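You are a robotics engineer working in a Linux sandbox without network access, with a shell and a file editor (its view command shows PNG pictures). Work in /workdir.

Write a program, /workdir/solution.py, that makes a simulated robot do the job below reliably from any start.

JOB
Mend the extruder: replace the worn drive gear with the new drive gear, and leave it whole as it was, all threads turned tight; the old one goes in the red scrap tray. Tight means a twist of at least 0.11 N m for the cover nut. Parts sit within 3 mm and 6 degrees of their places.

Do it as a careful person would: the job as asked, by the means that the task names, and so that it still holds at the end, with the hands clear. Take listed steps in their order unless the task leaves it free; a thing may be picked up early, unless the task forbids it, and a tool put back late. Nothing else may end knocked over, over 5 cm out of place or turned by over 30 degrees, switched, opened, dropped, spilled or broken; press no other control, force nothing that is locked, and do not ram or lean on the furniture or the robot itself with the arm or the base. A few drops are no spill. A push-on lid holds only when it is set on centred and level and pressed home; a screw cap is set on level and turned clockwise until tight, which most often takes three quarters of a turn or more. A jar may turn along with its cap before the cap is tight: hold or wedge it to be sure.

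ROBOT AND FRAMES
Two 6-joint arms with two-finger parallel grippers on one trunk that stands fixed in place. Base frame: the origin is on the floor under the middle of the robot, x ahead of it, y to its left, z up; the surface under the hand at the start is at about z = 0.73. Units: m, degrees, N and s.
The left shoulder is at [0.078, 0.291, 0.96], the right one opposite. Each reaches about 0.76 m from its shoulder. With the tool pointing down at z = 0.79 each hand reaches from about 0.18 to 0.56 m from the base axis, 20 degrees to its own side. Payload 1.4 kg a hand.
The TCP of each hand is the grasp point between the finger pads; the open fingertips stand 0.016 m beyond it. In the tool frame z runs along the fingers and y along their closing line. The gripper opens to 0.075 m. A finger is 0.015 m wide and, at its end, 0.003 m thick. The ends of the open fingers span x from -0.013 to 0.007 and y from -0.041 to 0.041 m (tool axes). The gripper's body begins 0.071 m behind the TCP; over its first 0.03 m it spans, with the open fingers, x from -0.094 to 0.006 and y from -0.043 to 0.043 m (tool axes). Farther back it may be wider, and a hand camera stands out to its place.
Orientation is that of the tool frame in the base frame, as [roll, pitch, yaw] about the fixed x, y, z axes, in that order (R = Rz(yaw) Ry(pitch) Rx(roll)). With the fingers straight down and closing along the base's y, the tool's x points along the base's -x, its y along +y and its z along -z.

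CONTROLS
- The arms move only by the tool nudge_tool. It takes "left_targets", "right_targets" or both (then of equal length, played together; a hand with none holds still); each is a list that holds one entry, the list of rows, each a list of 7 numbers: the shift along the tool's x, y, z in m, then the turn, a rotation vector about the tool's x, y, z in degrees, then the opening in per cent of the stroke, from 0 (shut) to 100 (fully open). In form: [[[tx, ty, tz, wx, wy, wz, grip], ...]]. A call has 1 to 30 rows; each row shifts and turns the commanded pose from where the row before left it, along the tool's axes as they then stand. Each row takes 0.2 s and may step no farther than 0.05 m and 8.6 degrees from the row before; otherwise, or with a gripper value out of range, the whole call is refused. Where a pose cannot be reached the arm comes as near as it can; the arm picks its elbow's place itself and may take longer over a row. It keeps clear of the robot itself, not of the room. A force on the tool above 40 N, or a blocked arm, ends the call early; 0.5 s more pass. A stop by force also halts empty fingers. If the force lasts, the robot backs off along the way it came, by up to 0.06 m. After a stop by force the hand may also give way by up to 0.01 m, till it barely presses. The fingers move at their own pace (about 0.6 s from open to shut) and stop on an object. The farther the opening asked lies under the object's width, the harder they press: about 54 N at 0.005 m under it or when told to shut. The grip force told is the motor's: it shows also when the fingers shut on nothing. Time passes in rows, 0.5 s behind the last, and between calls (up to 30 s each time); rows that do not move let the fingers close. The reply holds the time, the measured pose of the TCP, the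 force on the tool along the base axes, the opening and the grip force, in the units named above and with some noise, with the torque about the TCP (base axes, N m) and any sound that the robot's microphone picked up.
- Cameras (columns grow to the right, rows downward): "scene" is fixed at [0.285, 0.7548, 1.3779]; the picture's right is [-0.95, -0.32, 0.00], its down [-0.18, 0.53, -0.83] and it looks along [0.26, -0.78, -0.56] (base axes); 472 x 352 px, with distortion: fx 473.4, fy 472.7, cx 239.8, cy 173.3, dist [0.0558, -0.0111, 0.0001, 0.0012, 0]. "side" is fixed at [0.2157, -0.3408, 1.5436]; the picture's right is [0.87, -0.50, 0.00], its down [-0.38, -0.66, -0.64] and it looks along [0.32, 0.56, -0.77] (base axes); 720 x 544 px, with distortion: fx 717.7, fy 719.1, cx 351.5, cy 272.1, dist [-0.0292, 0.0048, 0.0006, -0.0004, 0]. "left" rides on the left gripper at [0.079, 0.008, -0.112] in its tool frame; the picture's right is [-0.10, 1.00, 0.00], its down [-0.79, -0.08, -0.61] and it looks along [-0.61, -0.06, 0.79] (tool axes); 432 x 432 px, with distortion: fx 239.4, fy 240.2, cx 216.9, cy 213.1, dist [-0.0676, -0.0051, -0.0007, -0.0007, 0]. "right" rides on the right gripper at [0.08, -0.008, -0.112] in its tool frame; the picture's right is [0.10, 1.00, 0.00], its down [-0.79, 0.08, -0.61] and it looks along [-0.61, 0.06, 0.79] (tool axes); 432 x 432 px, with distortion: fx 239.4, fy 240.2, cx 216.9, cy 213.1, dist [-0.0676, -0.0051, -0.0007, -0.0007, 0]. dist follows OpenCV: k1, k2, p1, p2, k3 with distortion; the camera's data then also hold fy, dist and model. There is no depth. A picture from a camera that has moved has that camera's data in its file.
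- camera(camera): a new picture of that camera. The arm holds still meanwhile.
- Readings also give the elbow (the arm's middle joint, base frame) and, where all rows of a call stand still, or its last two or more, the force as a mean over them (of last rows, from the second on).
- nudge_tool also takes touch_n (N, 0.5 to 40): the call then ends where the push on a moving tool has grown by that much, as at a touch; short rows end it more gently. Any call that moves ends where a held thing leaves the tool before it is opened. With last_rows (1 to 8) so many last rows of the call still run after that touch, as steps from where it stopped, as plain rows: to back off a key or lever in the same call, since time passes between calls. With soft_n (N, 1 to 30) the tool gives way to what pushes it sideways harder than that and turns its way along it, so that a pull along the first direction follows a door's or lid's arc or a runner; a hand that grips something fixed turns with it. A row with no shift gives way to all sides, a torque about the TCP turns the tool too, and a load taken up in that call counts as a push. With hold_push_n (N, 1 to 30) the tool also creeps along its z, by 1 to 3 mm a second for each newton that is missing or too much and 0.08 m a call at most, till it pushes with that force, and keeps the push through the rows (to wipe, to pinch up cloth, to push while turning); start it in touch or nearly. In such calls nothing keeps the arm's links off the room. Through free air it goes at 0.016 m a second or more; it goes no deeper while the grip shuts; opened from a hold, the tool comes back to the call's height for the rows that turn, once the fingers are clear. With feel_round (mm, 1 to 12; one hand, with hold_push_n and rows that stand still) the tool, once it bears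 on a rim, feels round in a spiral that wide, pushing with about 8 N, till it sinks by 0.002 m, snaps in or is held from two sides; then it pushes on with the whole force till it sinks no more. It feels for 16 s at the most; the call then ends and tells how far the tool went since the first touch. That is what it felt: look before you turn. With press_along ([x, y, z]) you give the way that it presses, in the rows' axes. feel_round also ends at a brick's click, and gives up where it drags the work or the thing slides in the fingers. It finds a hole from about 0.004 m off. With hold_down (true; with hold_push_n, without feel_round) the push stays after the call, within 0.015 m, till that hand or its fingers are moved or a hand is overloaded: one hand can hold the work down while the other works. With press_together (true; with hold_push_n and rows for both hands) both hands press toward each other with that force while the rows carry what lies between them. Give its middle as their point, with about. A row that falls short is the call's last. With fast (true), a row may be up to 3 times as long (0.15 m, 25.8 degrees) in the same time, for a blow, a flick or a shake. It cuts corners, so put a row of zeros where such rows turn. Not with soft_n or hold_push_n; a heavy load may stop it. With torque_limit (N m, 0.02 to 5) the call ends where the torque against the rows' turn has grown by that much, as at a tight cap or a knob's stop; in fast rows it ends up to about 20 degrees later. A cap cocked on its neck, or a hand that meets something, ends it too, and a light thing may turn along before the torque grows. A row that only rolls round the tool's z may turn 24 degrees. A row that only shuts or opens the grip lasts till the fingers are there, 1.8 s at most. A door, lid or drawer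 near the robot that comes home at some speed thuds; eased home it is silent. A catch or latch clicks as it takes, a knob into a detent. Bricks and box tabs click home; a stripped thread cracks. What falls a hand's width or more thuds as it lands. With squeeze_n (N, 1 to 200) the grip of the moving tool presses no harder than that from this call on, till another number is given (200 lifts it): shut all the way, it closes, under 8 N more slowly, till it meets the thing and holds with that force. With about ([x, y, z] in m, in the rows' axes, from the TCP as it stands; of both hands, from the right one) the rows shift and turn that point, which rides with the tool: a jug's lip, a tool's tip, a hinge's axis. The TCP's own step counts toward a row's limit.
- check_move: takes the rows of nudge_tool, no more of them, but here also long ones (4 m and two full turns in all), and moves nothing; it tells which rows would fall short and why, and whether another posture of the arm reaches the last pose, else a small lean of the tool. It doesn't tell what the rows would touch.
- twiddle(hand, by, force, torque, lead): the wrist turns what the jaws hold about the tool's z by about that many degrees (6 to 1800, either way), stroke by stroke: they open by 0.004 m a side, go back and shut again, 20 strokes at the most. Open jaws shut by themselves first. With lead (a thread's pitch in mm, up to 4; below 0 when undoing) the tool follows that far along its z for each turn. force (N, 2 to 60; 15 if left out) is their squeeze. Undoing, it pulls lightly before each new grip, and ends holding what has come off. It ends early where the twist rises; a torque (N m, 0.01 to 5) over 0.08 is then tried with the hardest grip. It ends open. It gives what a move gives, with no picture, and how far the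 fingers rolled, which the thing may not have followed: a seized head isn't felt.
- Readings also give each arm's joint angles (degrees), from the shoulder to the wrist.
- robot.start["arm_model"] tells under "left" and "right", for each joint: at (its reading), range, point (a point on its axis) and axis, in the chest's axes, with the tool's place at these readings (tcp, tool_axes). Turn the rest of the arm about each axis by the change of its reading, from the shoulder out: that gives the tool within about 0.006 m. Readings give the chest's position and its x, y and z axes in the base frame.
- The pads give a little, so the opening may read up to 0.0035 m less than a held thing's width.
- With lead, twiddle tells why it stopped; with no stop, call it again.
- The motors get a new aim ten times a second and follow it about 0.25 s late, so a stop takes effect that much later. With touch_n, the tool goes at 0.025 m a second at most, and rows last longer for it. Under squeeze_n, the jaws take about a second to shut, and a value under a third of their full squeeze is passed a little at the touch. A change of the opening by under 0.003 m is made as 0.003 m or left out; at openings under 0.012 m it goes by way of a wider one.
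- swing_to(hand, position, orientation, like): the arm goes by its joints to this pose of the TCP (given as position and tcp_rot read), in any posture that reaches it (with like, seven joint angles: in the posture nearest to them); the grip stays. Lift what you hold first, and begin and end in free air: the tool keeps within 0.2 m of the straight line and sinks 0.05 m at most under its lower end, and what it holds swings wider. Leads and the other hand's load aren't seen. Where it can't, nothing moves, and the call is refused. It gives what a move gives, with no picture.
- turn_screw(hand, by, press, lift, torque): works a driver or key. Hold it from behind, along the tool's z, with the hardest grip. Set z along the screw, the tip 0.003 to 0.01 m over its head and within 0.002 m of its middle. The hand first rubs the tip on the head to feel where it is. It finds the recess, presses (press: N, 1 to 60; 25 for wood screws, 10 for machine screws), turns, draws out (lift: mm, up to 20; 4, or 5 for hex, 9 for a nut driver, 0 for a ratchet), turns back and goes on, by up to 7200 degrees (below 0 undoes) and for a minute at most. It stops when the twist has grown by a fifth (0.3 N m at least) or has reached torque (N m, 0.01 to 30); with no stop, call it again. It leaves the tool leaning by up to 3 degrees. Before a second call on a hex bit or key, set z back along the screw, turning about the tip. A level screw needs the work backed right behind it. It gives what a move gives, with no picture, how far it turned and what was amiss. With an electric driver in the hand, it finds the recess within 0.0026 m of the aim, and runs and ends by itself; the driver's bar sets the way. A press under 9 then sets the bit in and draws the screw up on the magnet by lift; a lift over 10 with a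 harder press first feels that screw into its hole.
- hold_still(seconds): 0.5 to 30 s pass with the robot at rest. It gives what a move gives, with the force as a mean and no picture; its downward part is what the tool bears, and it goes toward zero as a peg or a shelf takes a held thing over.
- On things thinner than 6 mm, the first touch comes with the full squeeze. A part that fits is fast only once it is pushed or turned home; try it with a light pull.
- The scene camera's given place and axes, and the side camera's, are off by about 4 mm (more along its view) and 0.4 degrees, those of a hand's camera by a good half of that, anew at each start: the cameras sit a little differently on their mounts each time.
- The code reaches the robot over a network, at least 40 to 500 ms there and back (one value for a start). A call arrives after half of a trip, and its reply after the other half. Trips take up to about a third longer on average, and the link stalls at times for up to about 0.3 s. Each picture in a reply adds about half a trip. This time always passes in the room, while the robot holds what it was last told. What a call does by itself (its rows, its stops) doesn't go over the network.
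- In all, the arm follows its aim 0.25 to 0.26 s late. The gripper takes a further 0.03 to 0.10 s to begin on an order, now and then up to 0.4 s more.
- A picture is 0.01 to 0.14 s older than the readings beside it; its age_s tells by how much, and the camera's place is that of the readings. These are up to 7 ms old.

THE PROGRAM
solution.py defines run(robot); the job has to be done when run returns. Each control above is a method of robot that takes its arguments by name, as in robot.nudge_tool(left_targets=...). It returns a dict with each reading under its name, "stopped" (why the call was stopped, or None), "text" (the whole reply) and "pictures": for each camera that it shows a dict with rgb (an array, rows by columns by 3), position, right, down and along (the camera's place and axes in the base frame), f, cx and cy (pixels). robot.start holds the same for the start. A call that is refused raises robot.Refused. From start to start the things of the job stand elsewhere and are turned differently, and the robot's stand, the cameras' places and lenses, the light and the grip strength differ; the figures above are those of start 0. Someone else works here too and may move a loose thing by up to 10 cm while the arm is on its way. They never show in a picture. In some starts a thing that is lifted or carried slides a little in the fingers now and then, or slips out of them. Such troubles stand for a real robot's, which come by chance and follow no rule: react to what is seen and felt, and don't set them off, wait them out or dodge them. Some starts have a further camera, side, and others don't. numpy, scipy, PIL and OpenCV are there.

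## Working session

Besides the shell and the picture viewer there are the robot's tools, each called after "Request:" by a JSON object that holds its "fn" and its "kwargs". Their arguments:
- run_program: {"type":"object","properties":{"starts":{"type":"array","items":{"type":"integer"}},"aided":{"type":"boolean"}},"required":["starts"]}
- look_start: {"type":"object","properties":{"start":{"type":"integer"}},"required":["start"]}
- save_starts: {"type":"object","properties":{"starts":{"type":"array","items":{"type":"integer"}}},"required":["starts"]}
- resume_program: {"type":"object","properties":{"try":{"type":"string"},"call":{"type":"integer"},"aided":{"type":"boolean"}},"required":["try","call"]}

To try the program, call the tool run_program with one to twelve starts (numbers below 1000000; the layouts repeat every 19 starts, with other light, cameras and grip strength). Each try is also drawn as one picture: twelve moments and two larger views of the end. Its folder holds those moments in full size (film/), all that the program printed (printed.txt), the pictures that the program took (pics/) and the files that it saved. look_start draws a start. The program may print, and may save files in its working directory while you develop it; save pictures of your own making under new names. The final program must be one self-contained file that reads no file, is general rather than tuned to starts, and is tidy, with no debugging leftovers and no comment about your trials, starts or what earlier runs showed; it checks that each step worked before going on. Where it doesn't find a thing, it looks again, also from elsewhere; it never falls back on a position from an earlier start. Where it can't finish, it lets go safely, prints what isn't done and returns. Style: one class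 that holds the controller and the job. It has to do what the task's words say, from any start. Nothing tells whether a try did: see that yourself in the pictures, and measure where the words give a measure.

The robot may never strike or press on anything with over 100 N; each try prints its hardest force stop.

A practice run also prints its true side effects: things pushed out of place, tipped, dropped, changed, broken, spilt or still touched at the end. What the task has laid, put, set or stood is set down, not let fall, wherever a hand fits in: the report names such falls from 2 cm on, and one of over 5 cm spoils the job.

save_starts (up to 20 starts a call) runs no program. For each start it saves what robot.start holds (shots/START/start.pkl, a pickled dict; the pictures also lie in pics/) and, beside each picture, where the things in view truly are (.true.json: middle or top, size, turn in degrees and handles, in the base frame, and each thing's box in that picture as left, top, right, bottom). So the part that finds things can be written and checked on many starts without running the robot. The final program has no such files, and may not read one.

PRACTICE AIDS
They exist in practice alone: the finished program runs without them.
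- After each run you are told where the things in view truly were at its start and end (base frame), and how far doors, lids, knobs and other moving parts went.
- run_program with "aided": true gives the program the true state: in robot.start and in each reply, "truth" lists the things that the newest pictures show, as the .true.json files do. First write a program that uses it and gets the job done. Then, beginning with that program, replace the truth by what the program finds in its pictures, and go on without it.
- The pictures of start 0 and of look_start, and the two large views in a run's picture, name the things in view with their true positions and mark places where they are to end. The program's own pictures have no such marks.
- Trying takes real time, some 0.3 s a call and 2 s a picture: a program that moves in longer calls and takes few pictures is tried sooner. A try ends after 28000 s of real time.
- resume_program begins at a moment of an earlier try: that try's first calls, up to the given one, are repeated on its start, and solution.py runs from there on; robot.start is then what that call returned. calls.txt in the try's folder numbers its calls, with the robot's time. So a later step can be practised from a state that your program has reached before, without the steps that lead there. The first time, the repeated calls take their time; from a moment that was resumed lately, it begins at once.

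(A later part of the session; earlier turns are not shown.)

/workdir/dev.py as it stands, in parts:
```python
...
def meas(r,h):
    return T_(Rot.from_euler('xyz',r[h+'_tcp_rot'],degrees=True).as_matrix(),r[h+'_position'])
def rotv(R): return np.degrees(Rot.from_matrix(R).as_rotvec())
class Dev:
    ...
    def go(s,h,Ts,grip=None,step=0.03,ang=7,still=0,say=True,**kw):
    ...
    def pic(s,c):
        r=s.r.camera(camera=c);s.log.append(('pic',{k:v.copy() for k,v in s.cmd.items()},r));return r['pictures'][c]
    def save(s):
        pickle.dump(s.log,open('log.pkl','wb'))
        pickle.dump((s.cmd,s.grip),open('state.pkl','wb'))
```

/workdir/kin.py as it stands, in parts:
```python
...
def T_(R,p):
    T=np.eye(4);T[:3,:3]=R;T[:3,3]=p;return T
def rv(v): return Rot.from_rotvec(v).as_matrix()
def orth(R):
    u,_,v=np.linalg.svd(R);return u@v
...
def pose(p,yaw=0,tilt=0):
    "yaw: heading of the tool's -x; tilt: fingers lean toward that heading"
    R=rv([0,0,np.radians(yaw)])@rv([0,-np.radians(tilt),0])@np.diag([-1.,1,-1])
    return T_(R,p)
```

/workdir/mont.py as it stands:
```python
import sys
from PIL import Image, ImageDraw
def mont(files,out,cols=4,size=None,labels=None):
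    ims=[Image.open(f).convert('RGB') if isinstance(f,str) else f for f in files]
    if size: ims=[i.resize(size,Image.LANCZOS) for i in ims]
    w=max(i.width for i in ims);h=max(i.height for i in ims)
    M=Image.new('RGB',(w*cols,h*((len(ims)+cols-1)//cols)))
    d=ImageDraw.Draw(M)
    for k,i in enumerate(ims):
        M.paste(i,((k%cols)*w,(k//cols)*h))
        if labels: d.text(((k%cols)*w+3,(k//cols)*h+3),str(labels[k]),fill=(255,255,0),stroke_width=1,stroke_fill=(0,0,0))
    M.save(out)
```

View /tmp/a.png

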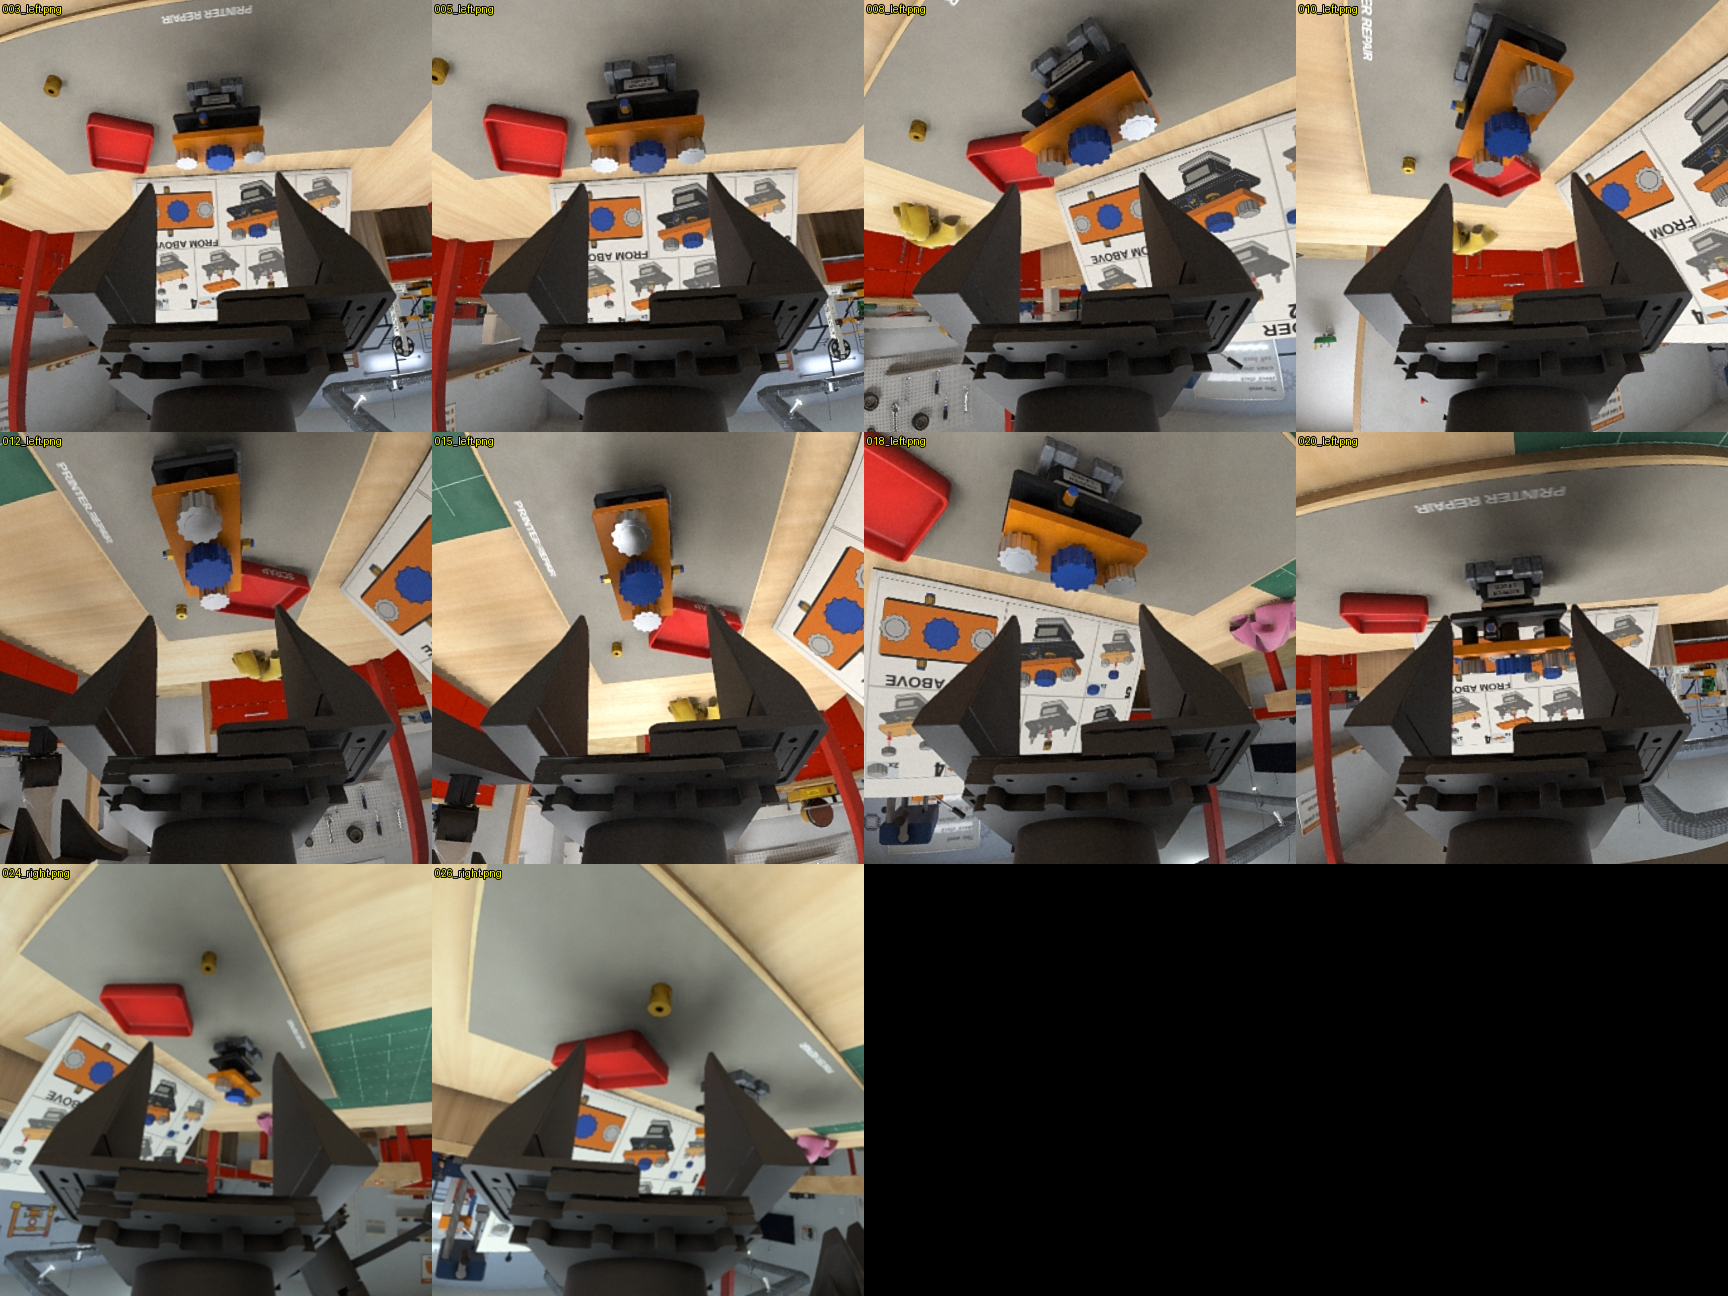

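```bash
cd /workdir; python3 -c "
from mont import mont
from PIL import Image
P='runs/002_start0/pics/'
ims=[Image.open(P+f).crop(b).rotate(180) for f,b in [('005_left.png',(125,25,305,205)),('020_left.png',(120,90,300,270)),('010_left.png',(125,0,305,180)),('018_left.png',(120,0,300,180)),('012_left.png',(115,10,295,190)),('026_right.png',(190,100,260,170))]]
mont(ims,'/tmp/a.png',3,(630,630))"
```

```text
(no output)
```

View /tmp/a.png

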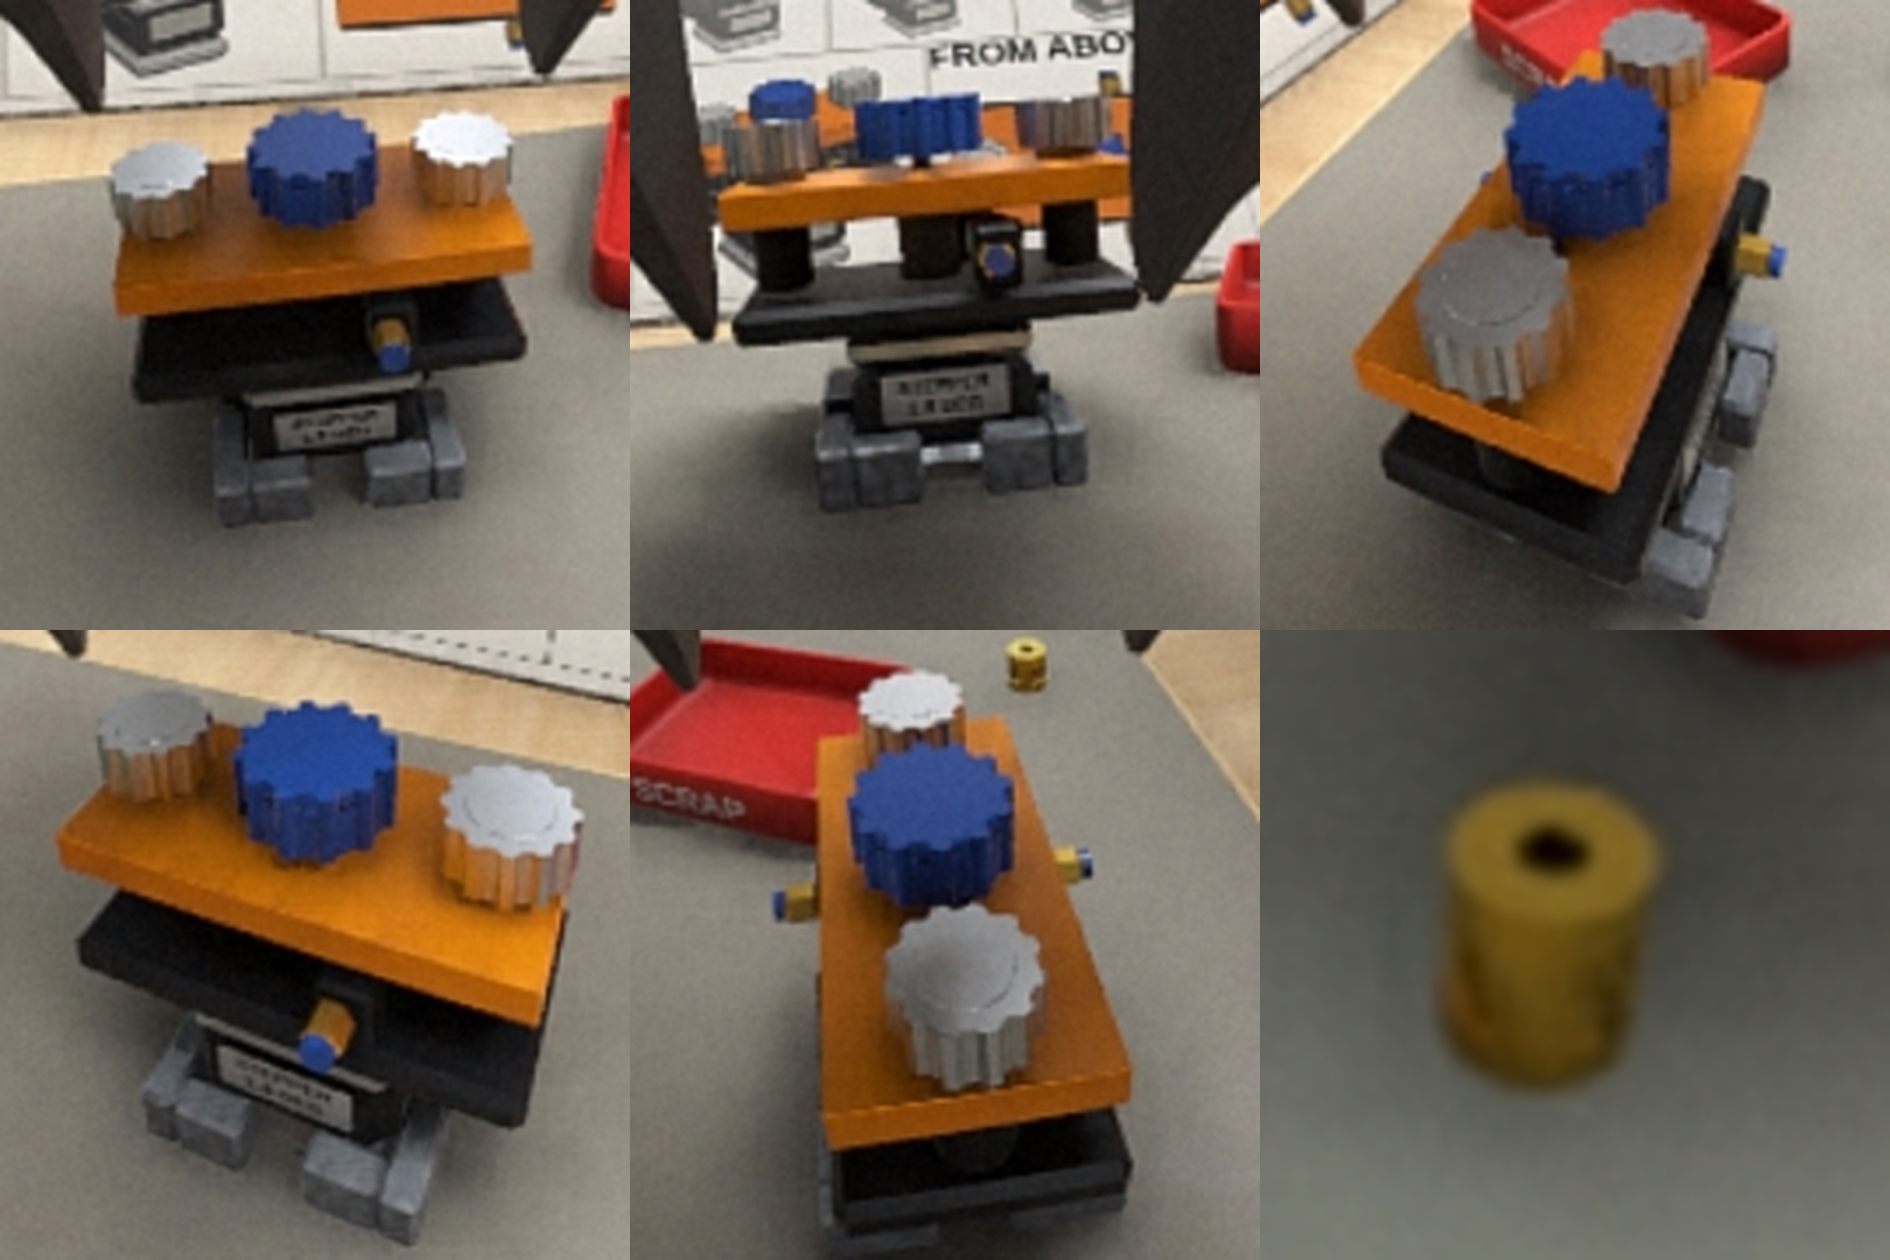

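```bash
cd /workdir; cat > vis.py <<'E'
import numpy as np, cv2, pickle
from kin import *
from scipy.ndimage import map_coordinates
def inv(T):
    R=T[:3,:3].T;return T_(R,-R@T[:3,3])
def xf(T,P): return P@T[:3,:3].T+T[:3,3]
def campose(p): return T_(orth(np.array([p['right'],p['down'],p['along']]).T),p['position'])
def project(p,P):
    k1,k2,p1,p2,k3=p['dist'];z=np.maximum(P[...,2],1e-4);x=P[...,0]/z;y=P[...,1]/z;r=x*x+y*y
    bad=r>2.5;r=np.minimum(r,2.5)
    d=1+r*(k1+r*(k2+r*k3))
    u=np.stack([p['f']*(x*d+2*p1*x*y+p2*(r+2*x*x))+p['cx'],p['fy']*(y*d+p1*(r+2*y*y)+2*p2*x*y)+p['cy']],-1)
    return u
def ray(p,u):
    K=np.array([[p['f'],0,p['cx']],[0,p['fy'],p['cy']],[0,0,1]])
    q=cv2.undistortPointsIter(np.asarray(u,float).reshape(-1,1,2),K,np.array(p['dist'],float),None,None,(3,30,1e-9)).reshape(-1,2)
    return np.c_[q,np.ones(len(q))]
def box(c,s): return ('box',np.array(c)*1e-3,np.array(s)*5e-4)
def cyl(x,y,z0,z1,r): return ('cyl',np.array([x,y,(z0+z1)/2])*1e-3,np.array([r,r,(z1-z0)/2])*1e-3)
def edges(sh,eye,step):
    kind,c,h=sh[:3];P=[];D=[];S=[];e=eye-c
    if kind=='box':
        for a in range(3):
            b,d=(a+1)%3,(a+2)%3
            for sb in(-1,1):
                for sd in(-1,1):
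                    vb=e[b]*sb>h[b];vd=e[d]*sd>h[d]
                    if not(vb or vd): continue
                    n=max(2,int(2*h[a]/step));p=np.zeros((n,3));p[:,a]=np.linspace(-1,1,n)*max(h[a]-0.0018,h[a]*.3);p[:,b]=sb*h[b];p[:,d]=sd*h[d]
                    P.append(p);D.append(np.tile(np.eye(3)[a],(n,1)));S.append(np.full(n,vb!=vd))
    else:
        r=h[0];n=max(12,int(2*np.pi*r/step));t=np.arange(n)*2*np.pi/n;u=np.c_[np.cos(t),np.sin(t),0*t];side=u@e>r
        for s in(-1,1):
            cap=e[2]*s>h[2];m=side|cap
            P.append(u[m]*r+[0,0,s*h[2]]);D.append(np.cross([0,0,1],u[m]));S.append(side[m]!=cap)
        rho=np.hypot(*e[:2])
        if rho>r:
            for s in(-1,1):
                a=np.arctan2(e[1],e[0])+s*np.arccos(r/rho);n=max(2,int(2*h[2]/step*1.5))
                p=np.zeros((n,3));p[:,0]=r*np.cos(a);p[:,1]=r*np.sin(a);p[:,2]=np.linspace(-1,1,n)*max(h[2]-0.001,h[2]*.3)
                P.append(p);D.append(np.tile([0,0,1.],(n,1)));S.append(np.ones(n,bool))
    return np.vstack(P)+c,np.vstack(D),np.concatenate(S)
def hits(sh,eye,P,grow=0):
    "does the segment eye->P pass through the shape"
    kind,c,h=sh[:3];o=eye-c;d=P-eye;h=h+grow
    d=np.where(np.abs(d)<1e-12,1e-12,d)
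    a=(-h-o)/d;b=(h-o)/d;lo=np.minimum(a,b);hi=np.maximum(a,b)
    if kind=='box': t0=lo.max(1);t1=hi.min(1)
    else:
        A=(d[:,:2]**2).sum(1);B=d[:,:2]@o[:2];C=o[:2]@o[:2]-h[0]**2;q=B*B-A*C;s=np.sqrt(np.maximum(q,0))
        t0=np.maximum((-B-s)/A,lo[:,2]);t1=np.where(q>0,np.minimum((-B+s)/A,hi[:,2]),-1)
    return (t0<t1)&(t1>0)&(t0<1-2.5*max(grow,0)/np.linalg.norm(d,axis=1)-1e-3)
def samples(T,shapes,occ,step=0.002):
    "T: part in camera. occ: list of (T,shapes)"
    eye=inv(T)[:3,3];out=[]
    for k,sh in enumerate(shapes):
        P,D,S=edges(sh,eye,step);out.append((P,D,S,np.full(len(P),k)))
    P,D,S,K=[np.concatenate(x) for x in zip(*out)]
    ok=np.ones(len(P),bool)
    for k,sh in enumerate(shapes): ok&=~(hits(sh,eye,P,0.0005)&(K!=k))
    for To,shs in occ:
        M=inv(To)@T;e=inv(To)[:3,3];Q=xf(M,P)
        for sh in shs: ok&=~hits(sh,e,Q,0.001)
    return P[ok],D[ok],S[ok],K[ok]
def search(p,img,T,P,D,rng,mask=None,sig=None):
    Q=xf(T,P);u=project(p,Q);t=project(p,Q+D@T[:3,:3].T*1e-4)-u;t/=np.linalg.norm(t,axis=1)[:,None]+1e-12;n=t[:,::-1]*[1,-1]
    H,W=img.shape[:2];ok=(Q[:,2]>0.02)&(u[:,0]>3)&(u[:,0]<W-4)&(u[:,1]>3)&(u[:,1]<H-4)&((Q[:,:2]**2).sum(1)<2.4*Q[:,2]**2)
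    if mask is not None: ok&=~mask[np.clip(u[:,1],0,H-1).astype(int),np.clip(u[:,0],0,W-1).astype(int)]
    s=np.arange(-rng-1.5,rng+1.51,0.5);prof=0
    for a in(-1,0,1):
        g=(u[:,None]+n[:,None]*s[:,None]+t[:,None]*a).astype(np.float32)
        prof=prof+cv2.remap(img,g[...,0],g[...,1],cv2.INTER_CUBIC,borderMode=cv2.BORDER_REPLICATE)/3
    G=np.linalg.norm(prof[:,4:]-prof[:,:-4],axis=2);s=s[2:-2]
    pk=(G[:,1:-1]>=G[:,:-2])&(G[:,1:-1]>G[:,2:])
    sc=np.where(pk,np.minimum(G[:,1:-1],60)*np.exp(-.5*(s[1:-1]/(sig or rng*.7))**2),0);i=sc.argmax(1)+1;r=np.arange(len(P))
    a,b,c=G[r,i-1],G[r,i],G[r,i+1];off=s[i]+0.25*(a-c)/np.minimum(a-2*b+c,-1e-6)
    ok&=(sc.max(1)>0)&(b>10)
    return u+n*off[:,None],n,np.minimum(b,60)/60,ok
def bump(T,x): return T@T_(rv(x[3:]),x[:3])
def fit(p,T,shapes,occ=(),ranges=(8,5,3,2,2),mask=None,prior=(.02,.02,.02,.2,.2,.2),step=0.002,full=False):
    img=p['rgb'].astype(np.float32);T0=T.copy();x=np.zeros(6);L=1/np.array(prior)
    for rng in ranges:
        P,D,S,K=samples(T,shapes,occ,step);m,n,w,ok=search(p,img,T,P,D,rng,mask)
        P,m,n,w,K,S=P[ok],m[ok],n[ok],w[ok],K[ok],S[ok]
        f=lambda x:((project(p,xf(bump(T0,x),P))-m)*n).sum(1)
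        for it in range(4):
            r=f(x);Jm=np.array([(f(x+d)-r)/1e-6 for d in np.eye(6)*1e-6]).T
            c=max(0.5,rng*.3) ;ww=w/(1+(r/c)**2)**2/c**2
            x=x-np.linalg.solve(Jm.T@(Jm*ww[:,None])+np.diag(L*L),Jm.T@(ww*r)+L*L*x)
        T=bump(T0,x)
    r=f(x)
    if full: return T,dict(P=P,m=m,n=n,w=w,r=r,K=K,S=S,frac=(np.abs(r)<0.7).sum()/max(1,len(ok)),n_in=(np.abs(r)<0.7).sum())
    return T
def draw(p,items,crop=None,z=4,pts=None):
    im=cv2.resize(p['rgb'],None,fx=z,fy=z,interpolation=cv2.INTER_CUBIC)
    for i,(T,shapes) in enumerate(items):
        P,D,S,K=samples(T,shapes,[x for j,x in enumerate(items) if j!=i],0.0015)
        for u in project(p,xf(T,P)):
            if np.abs(u).max()<2000: cv2.circle(im,tuple(int(v) for v in np.round(((u+.5)*z-.5)*16)),16,(0,255,0),-1,cv2.LINE_AA,4)
    if pts is not None:
        for u in pts: cv2.circle(im,tuple(int(v) for v in np.round(((u+.5)*z-.5)*16)),16,(255,0,255),-1,cv2.LINE_AA,4)
    if crop is not None: im=im[crop[1]*z:crop[3]*z,crop[0]*z:crop[2]*z]
    from PIL import Image
    return Image.fromarray(im[::-1,::-1].copy())
def loadlog(run):
    L=pickle.load(open(f'runs/{run}/log.pkl','rb'));out=[];last=None
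    for k,c,r in L:
        if 'clock' in r: last=r
        if k=='pic':
            (n,p),=r['pictures'].items();out.append((n,p,last,c,r.get('truth')))
    return out
E
cat > t1.py <<'E'
from vis import *
from dev import meas,rotv
from mont import mont
L=loadlog('002_start0')
# frame: origin at the shaft axis, at the cover's underside
cover=[box((0,0,4),(44,90,8))]
plate=[box((0,0,-21),(44,90,8))]
tops=[cyl(0,35,8,22,11.5),cyl(0,-35,8,22,11.5),cyl(0,0,12,25,15)]
E=T_(np.eye(3),[.525,.13,.8]);ims=[]
for n,p,r,c,tr in L[:8]:
    C=campose(p);T=inv(C)@E
    print(np.round(inv(meas(r,n))@C,4)[:3,3],rotv((inv(meas(r,n))@C)[:3,:3]))
    ims.append(draw(p,[(T,cover+plate+tops)],(100,0,330,230),2))
mont(ims,'/tmp/a.png',4)
E
python3 t1.py
```

```text
[ 0.0793  0.0076 -0.1122] [-28.3155 -31.3628  91.7868]
[ 0.0795  0.0072 -0.1119] [-28.4936 -31.2333  91.8355]
[ 0.0794  0.0078 -0.1122] [-28.5249 -31.2357  91.6619]
[ 0.0785  0.0073 -0.112 ] [-28.3451 -31.349   91.8691]
[ 0.079   0.0076 -0.1121] [-28.4695 -31.3507  91.7679]
[ 0.0789  0.0077 -0.1115] [-28.402  -31.4313  91.7676]
[ 0.0794  0.0075 -0.1125] [-28.4237 -31.2643  91.9577]
[ 0.0794  0.0077 -0.112 ] [-28.4071 -31.2702  91.833 ]
```

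View /tmp/a.png

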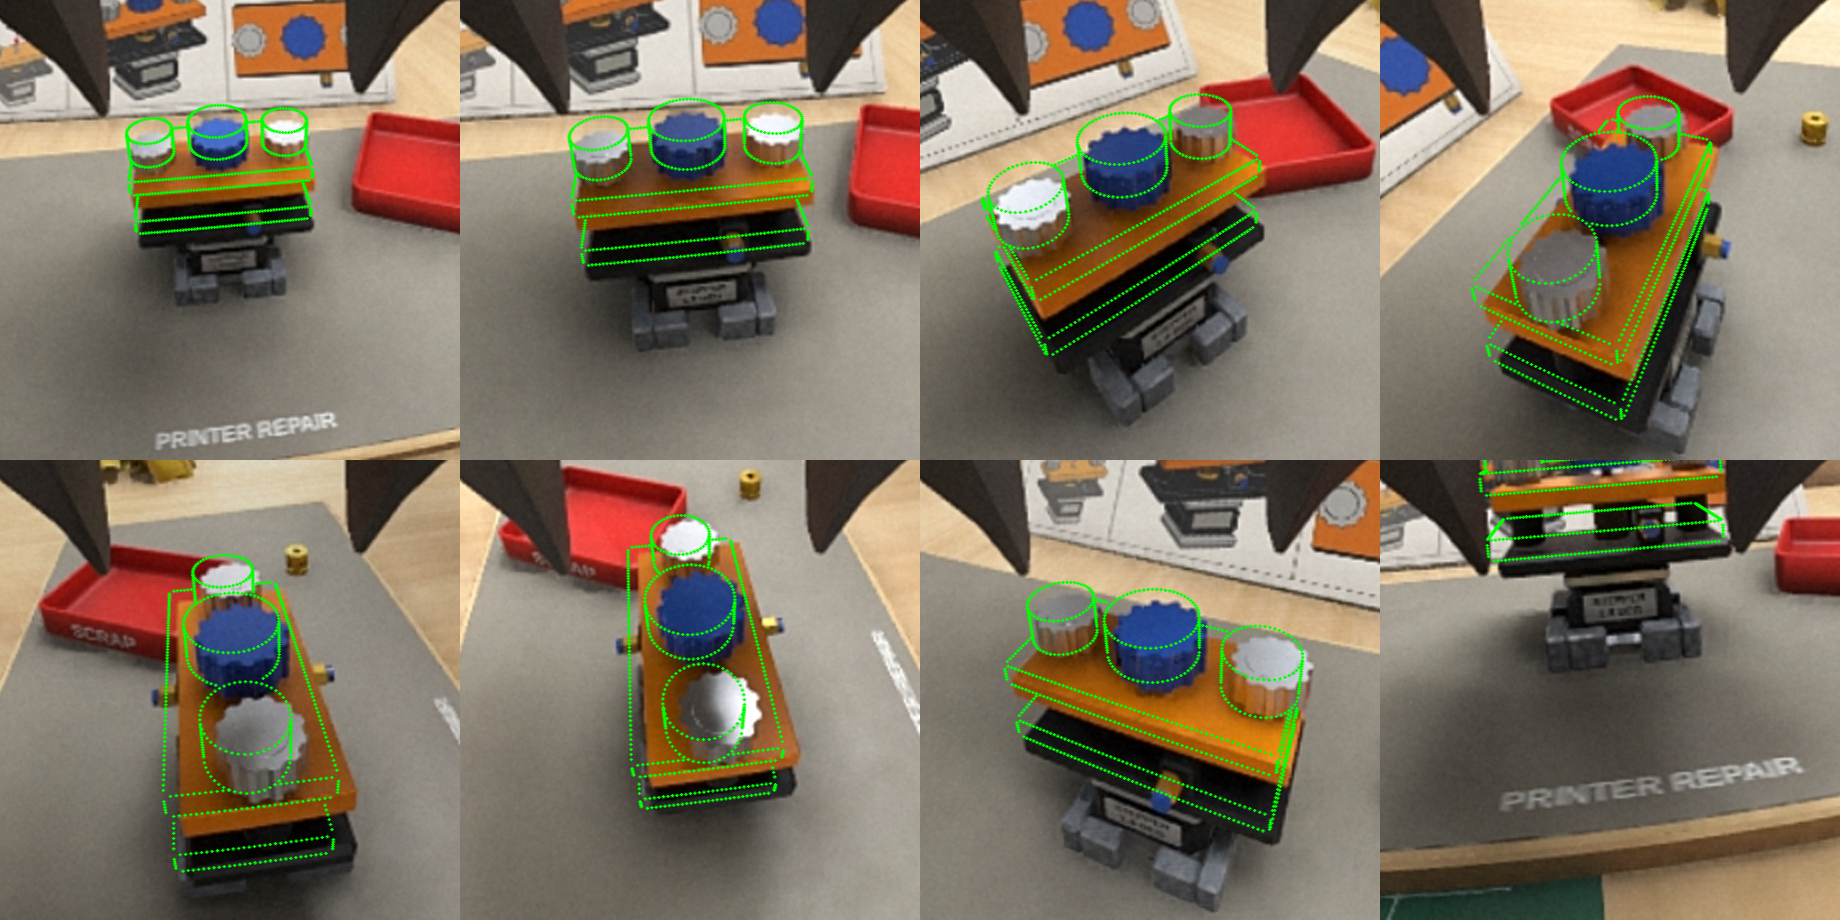

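```bash
cd /workdir; cat >> vis.py <<'E'
def coarse(p,T,shapes,occ=(),R=15,mask=None):
    img=cv2.GaussianBlur(p['rgb'].astype(np.float32),(0,0),0.8)
    gx=cv2.Sobel(img,cv2.CV_32F,1,0)/4;gy=cv2.Sobel(img,cv2.CV_32F,0,1)/4
    maps=[]
    for a in np.arange(8)*np.pi/8:
        al=np.linalg.norm(gx*np.cos(a)+gy*np.sin(a),axis=2);ac=np.linalg.norm(gy*np.cos(a)-gx*np.sin(a),axis=2)
        g=np.clip(al-ac,0,40)
        if mask is not None: g[mask]=8
        maps.append(np.pad(cv2.GaussianBlur(g,(0,0),1.0),R,constant_values=8))
    P,D,S,K=samples(T,shapes,occ);Q=xf(T,P);u=project(p,Q);t=project(p,Q+D@T[:3,:3].T*1e-4)-u
    b=np.round((np.arctan2(t[:,1],t[:,0])+np.pi/2)/(np.pi/8)).astype(int)%8;H,W=img.shape[:2];sc=np.zeros((2*R+1,2*R+1))
    for (x,y),k in zip(np.round(u).astype(int),b):
        if 0<=x<W and 0<=y<H: sc+=maps[k][y:y+2*R+1,x:x+2*R+1]
    dy,dx=np.array(np.unravel_index(sc.argmax(),sc.shape))-R
    c=Q.mean(0);n=ray(p,project(p,c)+[dx,dy])[0];n*=np.linalg.norm(c)/np.linalg.norm(n)
    return T_(np.eye(3),n-c)@T
E
cat > t1.py <<'E'
from vis import *
from dev import meas,rotv
from mont import mont
L=loadlog('002_start0')
cover=[box((0,0,4),(44,90,8))]
plate=[box((0,0,-21),(44,90,8))]
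tops=[cyl(0,35,8,22,11.5),cyl(0,-35,8,22,11.5),cyl(0,0,12,25,15)]
E=T_(np.eye(3),[.525,.13,.8]);ims=[]
for n,p,r,c,tr in L[:8]:
    C=campose(p);T=inv(C)@E
    T=coarse(p,T,cover+tops)
    T,o=fit(p,T,cover+tops,ranges=(4,3,2,2),full=True)
    B=C@T
    print(np.round((B[:3,3]-E[:3,3])*1e3,1),rotv(B[:3,:3]).round(2),o['frac'])
    ims.append(draw(p,[(T,cover+plate+tops)],(130,0,290,230),3))
mont(ims,'/tmp/a.png',4)
E
python3 t1.py
```

```text
[-2.5 -0.8 -7. ] [-0.53  2.33  0.32] 0.7275280898876404
[-1.6 -0.5 -5.7] [-0.68  2.77  0.32] 0.6853932584269663
[-3.5 -0.2 -4.4] [-0.26  2.9   0.48] 0.6402116402116402
[-3.8  0.7 -3.3] [-0.64  2.01  0.21] 0.6658163265306123
[-3.6  3.1 -2.8] [-0.11  1.85  0.59] 0.7308781869688386
[-4.3  2.3 -1.5] [0.16 1.27 0.56] 0.6703296703296703
[-0.5 -3.1 -3.7] [-0.22  1.55  0.84] 0.5912806539509536
[ 1.1 -3.  -7.2] [-0.94  1.34 -3.76] 0.7993630573248408
```

View /tmp/a.png

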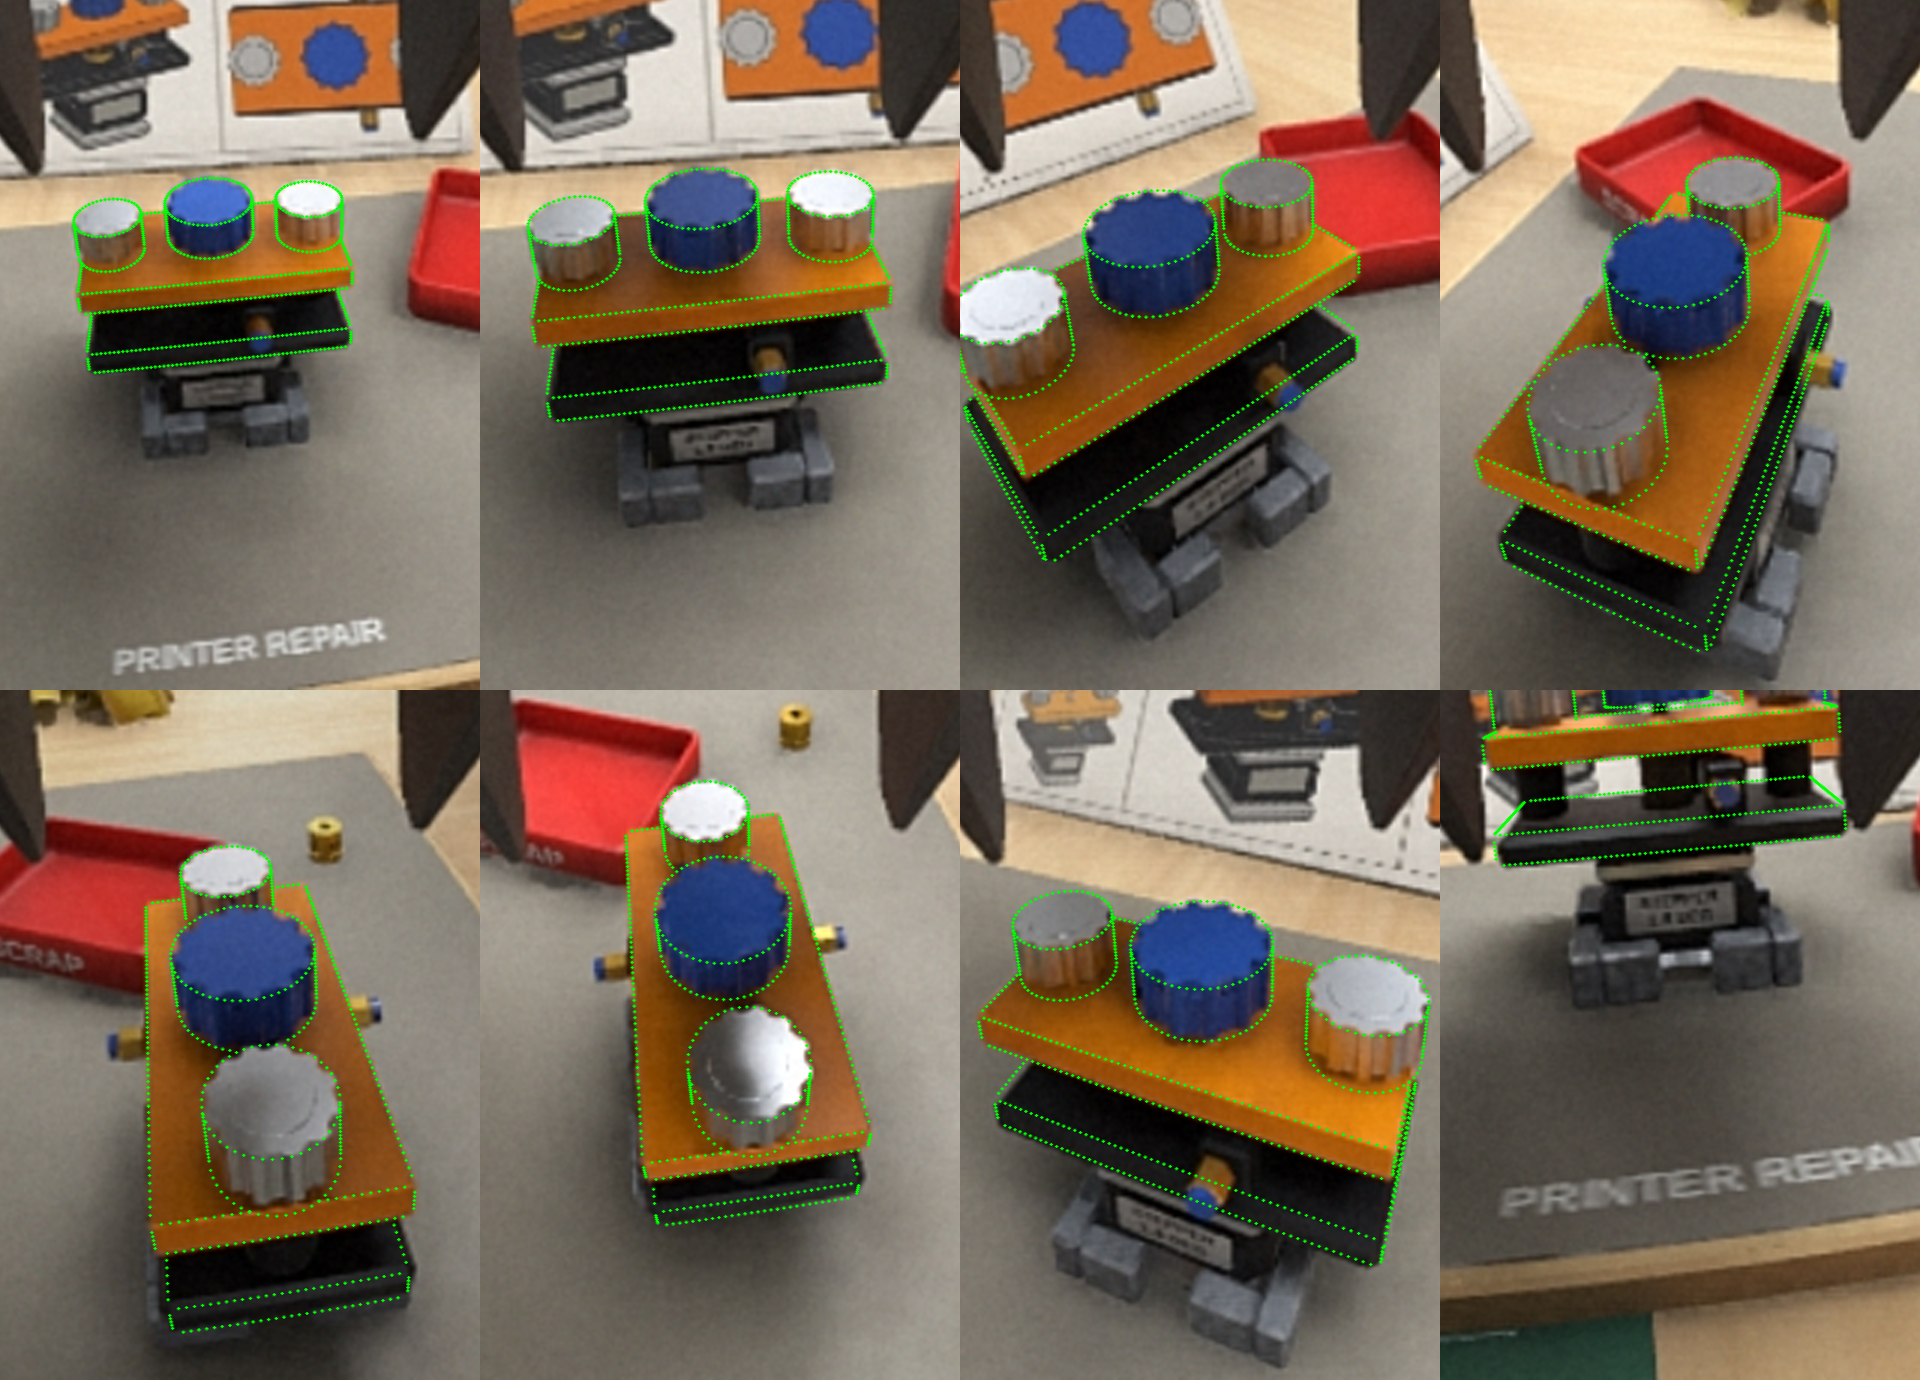

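```bash
cd /workdir; cat > solution.py <<'E'
import sys,os,time; sys.path.insert(0,'/workdir')
from dev import *
def run(robot):
    d=Dev(robot)
    y=0.13
    for g in (100,75,50,25,0):
        d.go('left',pose([0.33,0.0+.16,0.92],-30,0),grip=g,still=4); d.pic('left')
    p0=np.array([0.525,y,0.855])
    d.go('left',pose(p0,-45,25),grip=100); d.pic('left')
    d.go('left',pose(p0,-45,25)); d.pic('left')
    for ax in (1,0,2):
        for s in (1,2,3,5,7,6,5,4,3,1,-1,-4,-2,0):
            d.go('left',pose(p0+np.eye(3)[ax]*s*1e-3,-45,25)); d.pic('left')
    d.save()
E
```

```text
(no output)
```

Request:
{"fn": "run_program", "kwargs": {"starts": [0]}}

```text
start 0: the program ran to its end; ended at 84 s after 98 calls; force stops 0; side effects: none; picture: runs/003_start0/film.png
truly, at the start (base frame, m): new drive gear middle [0.47, -0.035, 0.747], turned -105.0 degrees; extruder cover middle [0.525, 0.13, 0.804], turned -90.0 degrees; cover nut middle [0.525, 0.165, 0.815], turned -90.0 degrees; cover nut middle [0.525, 0.095, 0.815], turned -90.0 degrees; feed wheel middle [0.525, 0.13, 0.819], turned -90.0 degrees; red scrap tray top [0.577, -0.01, 0.743], turned 153.0 degrees; extruder body middle [0.525, 0.13, 0.78], turned -90.0 degrees; printer repair board middle [0.535, 0.13, 0.741], turned -90.0 degrees; scrap tray middle [0.577, -0.01, 0.75], turned 153.0 degrees
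truly, at the end (base frame, m): new drive gear middle [0.47, -0.035, 0.747], turned -105.0 degrees; extruder cover middle [0.525, 0.13, 0.804], turned -90.0 degrees; cover nut middle [0.525, 0.165, 0.815], turned -90.0 degrees; cover nut middle [0.525, 0.095, 0.815], turned -90.0 degrees; feed wheel middle [0.525, 0.13, 0.819], turned -90.0 degrees; red scrap tray top [0.577, -0.01, 0.743], turned 153.0 degrees; extruder body middle [0.525, 0.13, 0.78], turned -90.0 degrees; printer repair board middle [0.535, 0.13, 0.741], turned -90.0 degrees; scrap tray middle [0.577, -0.01, 0.75], turned 153.0 degrees; extruder leaflet middle [0.806, 0.156, 0.863], turned -94.0 degrees
.0, 0.01, 0.02] w 0.0746 0.2 
59 t53.4 l p [527.7 129.6 852.9] e [-0.3 -0.4 -2.1] [0.1 0.5 0.1] F [1.6, 0.3, 0.1] M [-0.01, -0.01, 0.02] w 0.0746 0.0 
61 t55.1 l p [525.1 130.6 850.7] e [-0.9  0.6 -4.3] [ 0.1  0.7 -0. ] F [0.8, -1.0, -0.9] M [-0.01, 0.02, 0.0] w 0.0746 0.1 
63 t56.7 l p [522.5 130.7 851.6] e [-1.5  0.7 -3.4] [ 0.1  0.6 -0.1] F [1.6, -0.5, 0.8] M [0.0, 0.02, 0.02] w 0.0746 0.1 
65 t58.2 l p [520.8 130.8 851.8] e [-0.2  0.8 -3.2] [ 0.1  0.6 -0.1] F [2.4, -0.1, 0.5] M [0.0, 0.04, 0.0] w 0.0746 0.2 
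67 t59.8 l p [521.8 131.7 852.3] e [-1.2  1.7 -2.7] [0.  0.5 0. ] F [-2.7, 0.6, -0.6] M [-0.02, -0.03, 0.0] w 0.0746 0.0 
69 t61.3 l p [525.7 129.9 856.6] e [ 0.7 -0.1  1.6] [-0.2 -0.2 -0. ] F [2.4, -1.4, -0.1] M [0.0, 0.01, 0.01] w 0.0746 0.0 
71 t62.9 l p [525.4 128.6 857.7] e [ 0.4 -1.4  1.7] [-0.2 -0.2 -0.1] F [3.0, -1.7, -0.9] M [0.02, 0.03, 0.01] w 0.0746 0.0 
73 t64.5 l p [525.7 130.8 857.3] e [0.7 0.8 0.3] [-0.2 -0.1  0.1] F [-2.2, 0.9, -0.5] M [-0.03, -0.02, 0.04] w 0.0746 0.0 
75 t66.0 l p [525.2 130.  857.9] e [ 0.2  0.  -0.1] [-0.1 -0.  -0. ] F [-0.4, 1.3, -0.1] M [0.03, 0.0, -0.03] w 0.0746 0.0 
77 t67.5 l p [525.  130.3 858.9] e [ 0.   0.3 -1.1] [-0.1  0.1 -0.1] F [0.2, -0.4, -1.3] M [-0.01, -0.02, -0.01] w 0.0746 0.0 
79 t69.0 l p [524.6 130.4 859.1] e [-0.4  0.4 -2.9] [-0.1  0.2  0. ] F [-0.1, -0.2, -0.5] M [-0.01, 0.02, 0.01] w 0.0746 0.1 
81 t70.6 l p [524.7 130.4 859.1] e [-0.3  0.4 -1.9] [-0.1  0.2  0. ] F [-0.7, 0.1, -0.7] M [0.01, -0.01, 0.0] w 0.0746 0.0 
83 t72.1 l p [524.5 130.  859. ] e [-0.5  0.  -1. ] [-0.1  0.2 -0.1] F [-1.1, 0.3, -0.5] M [-0.01, -0.04, 0.01] w 0.0746 0.1 
85 t73.6 l p [524.7 130.1 859. ] e [-0.3  0.1  0. ] [-0.1  0.2 -0.1] F [0.8, -1.1, 0.3] M [-0.02, 0.01, -0.01] w 0.0746 0.1 
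87 t75.2 l p [524.5 130.6 857.9] e [-0.5  0.6 -0.1] [-0.1  0.2  0. ] F [-1.9, 0.9, -0.2] M [0.01, 0.01, -0.01] w 0.0746 0.0 
89 t76.7 l p [524.9 130.2 857.9] e [-0.1  0.2  1.9] [-0.1  0.1 -0.1] F [0.3, 0.0, 0.1] M [0.02, -0.01, 0.01] w 0.0746 0.0 
91 t78.2 l p [524.9 130.1 856.4] e [-0.1  0.1  2.4] [-0.1  0.1 -0. ] F [-0.3, 0.6, 0.5] M [0.02, 0.01, 0.01] w 0.0746 0.0 
93 t79.7 l p [525.6 130.6 854.7] e [0.6 0.6 3.7] [-0.1 -0.1 -0. ] F [-0.8, 0.4, 0.9] M [0.01, 0.05, 0.01] w 0.0746 0.1 
95 t81.3 l p [525.2 129.8 854.8] e [ 0.2 -0.2  1.8] [-0.1 -0.1 -0. ] F [-0.7, 0.9, 0.1] M [0.01, 0.01, 0.01] w 0.0746 0.0 
97 t83.0 l p [525.1 129.9 855.2] e [ 0.1 -0.1  0.2] [-0.2 -0.1 -0. ] F [-0.3, 0.1, 0.3] M [0.01, 0.01, -0.02] w 0.0746 0.0
```

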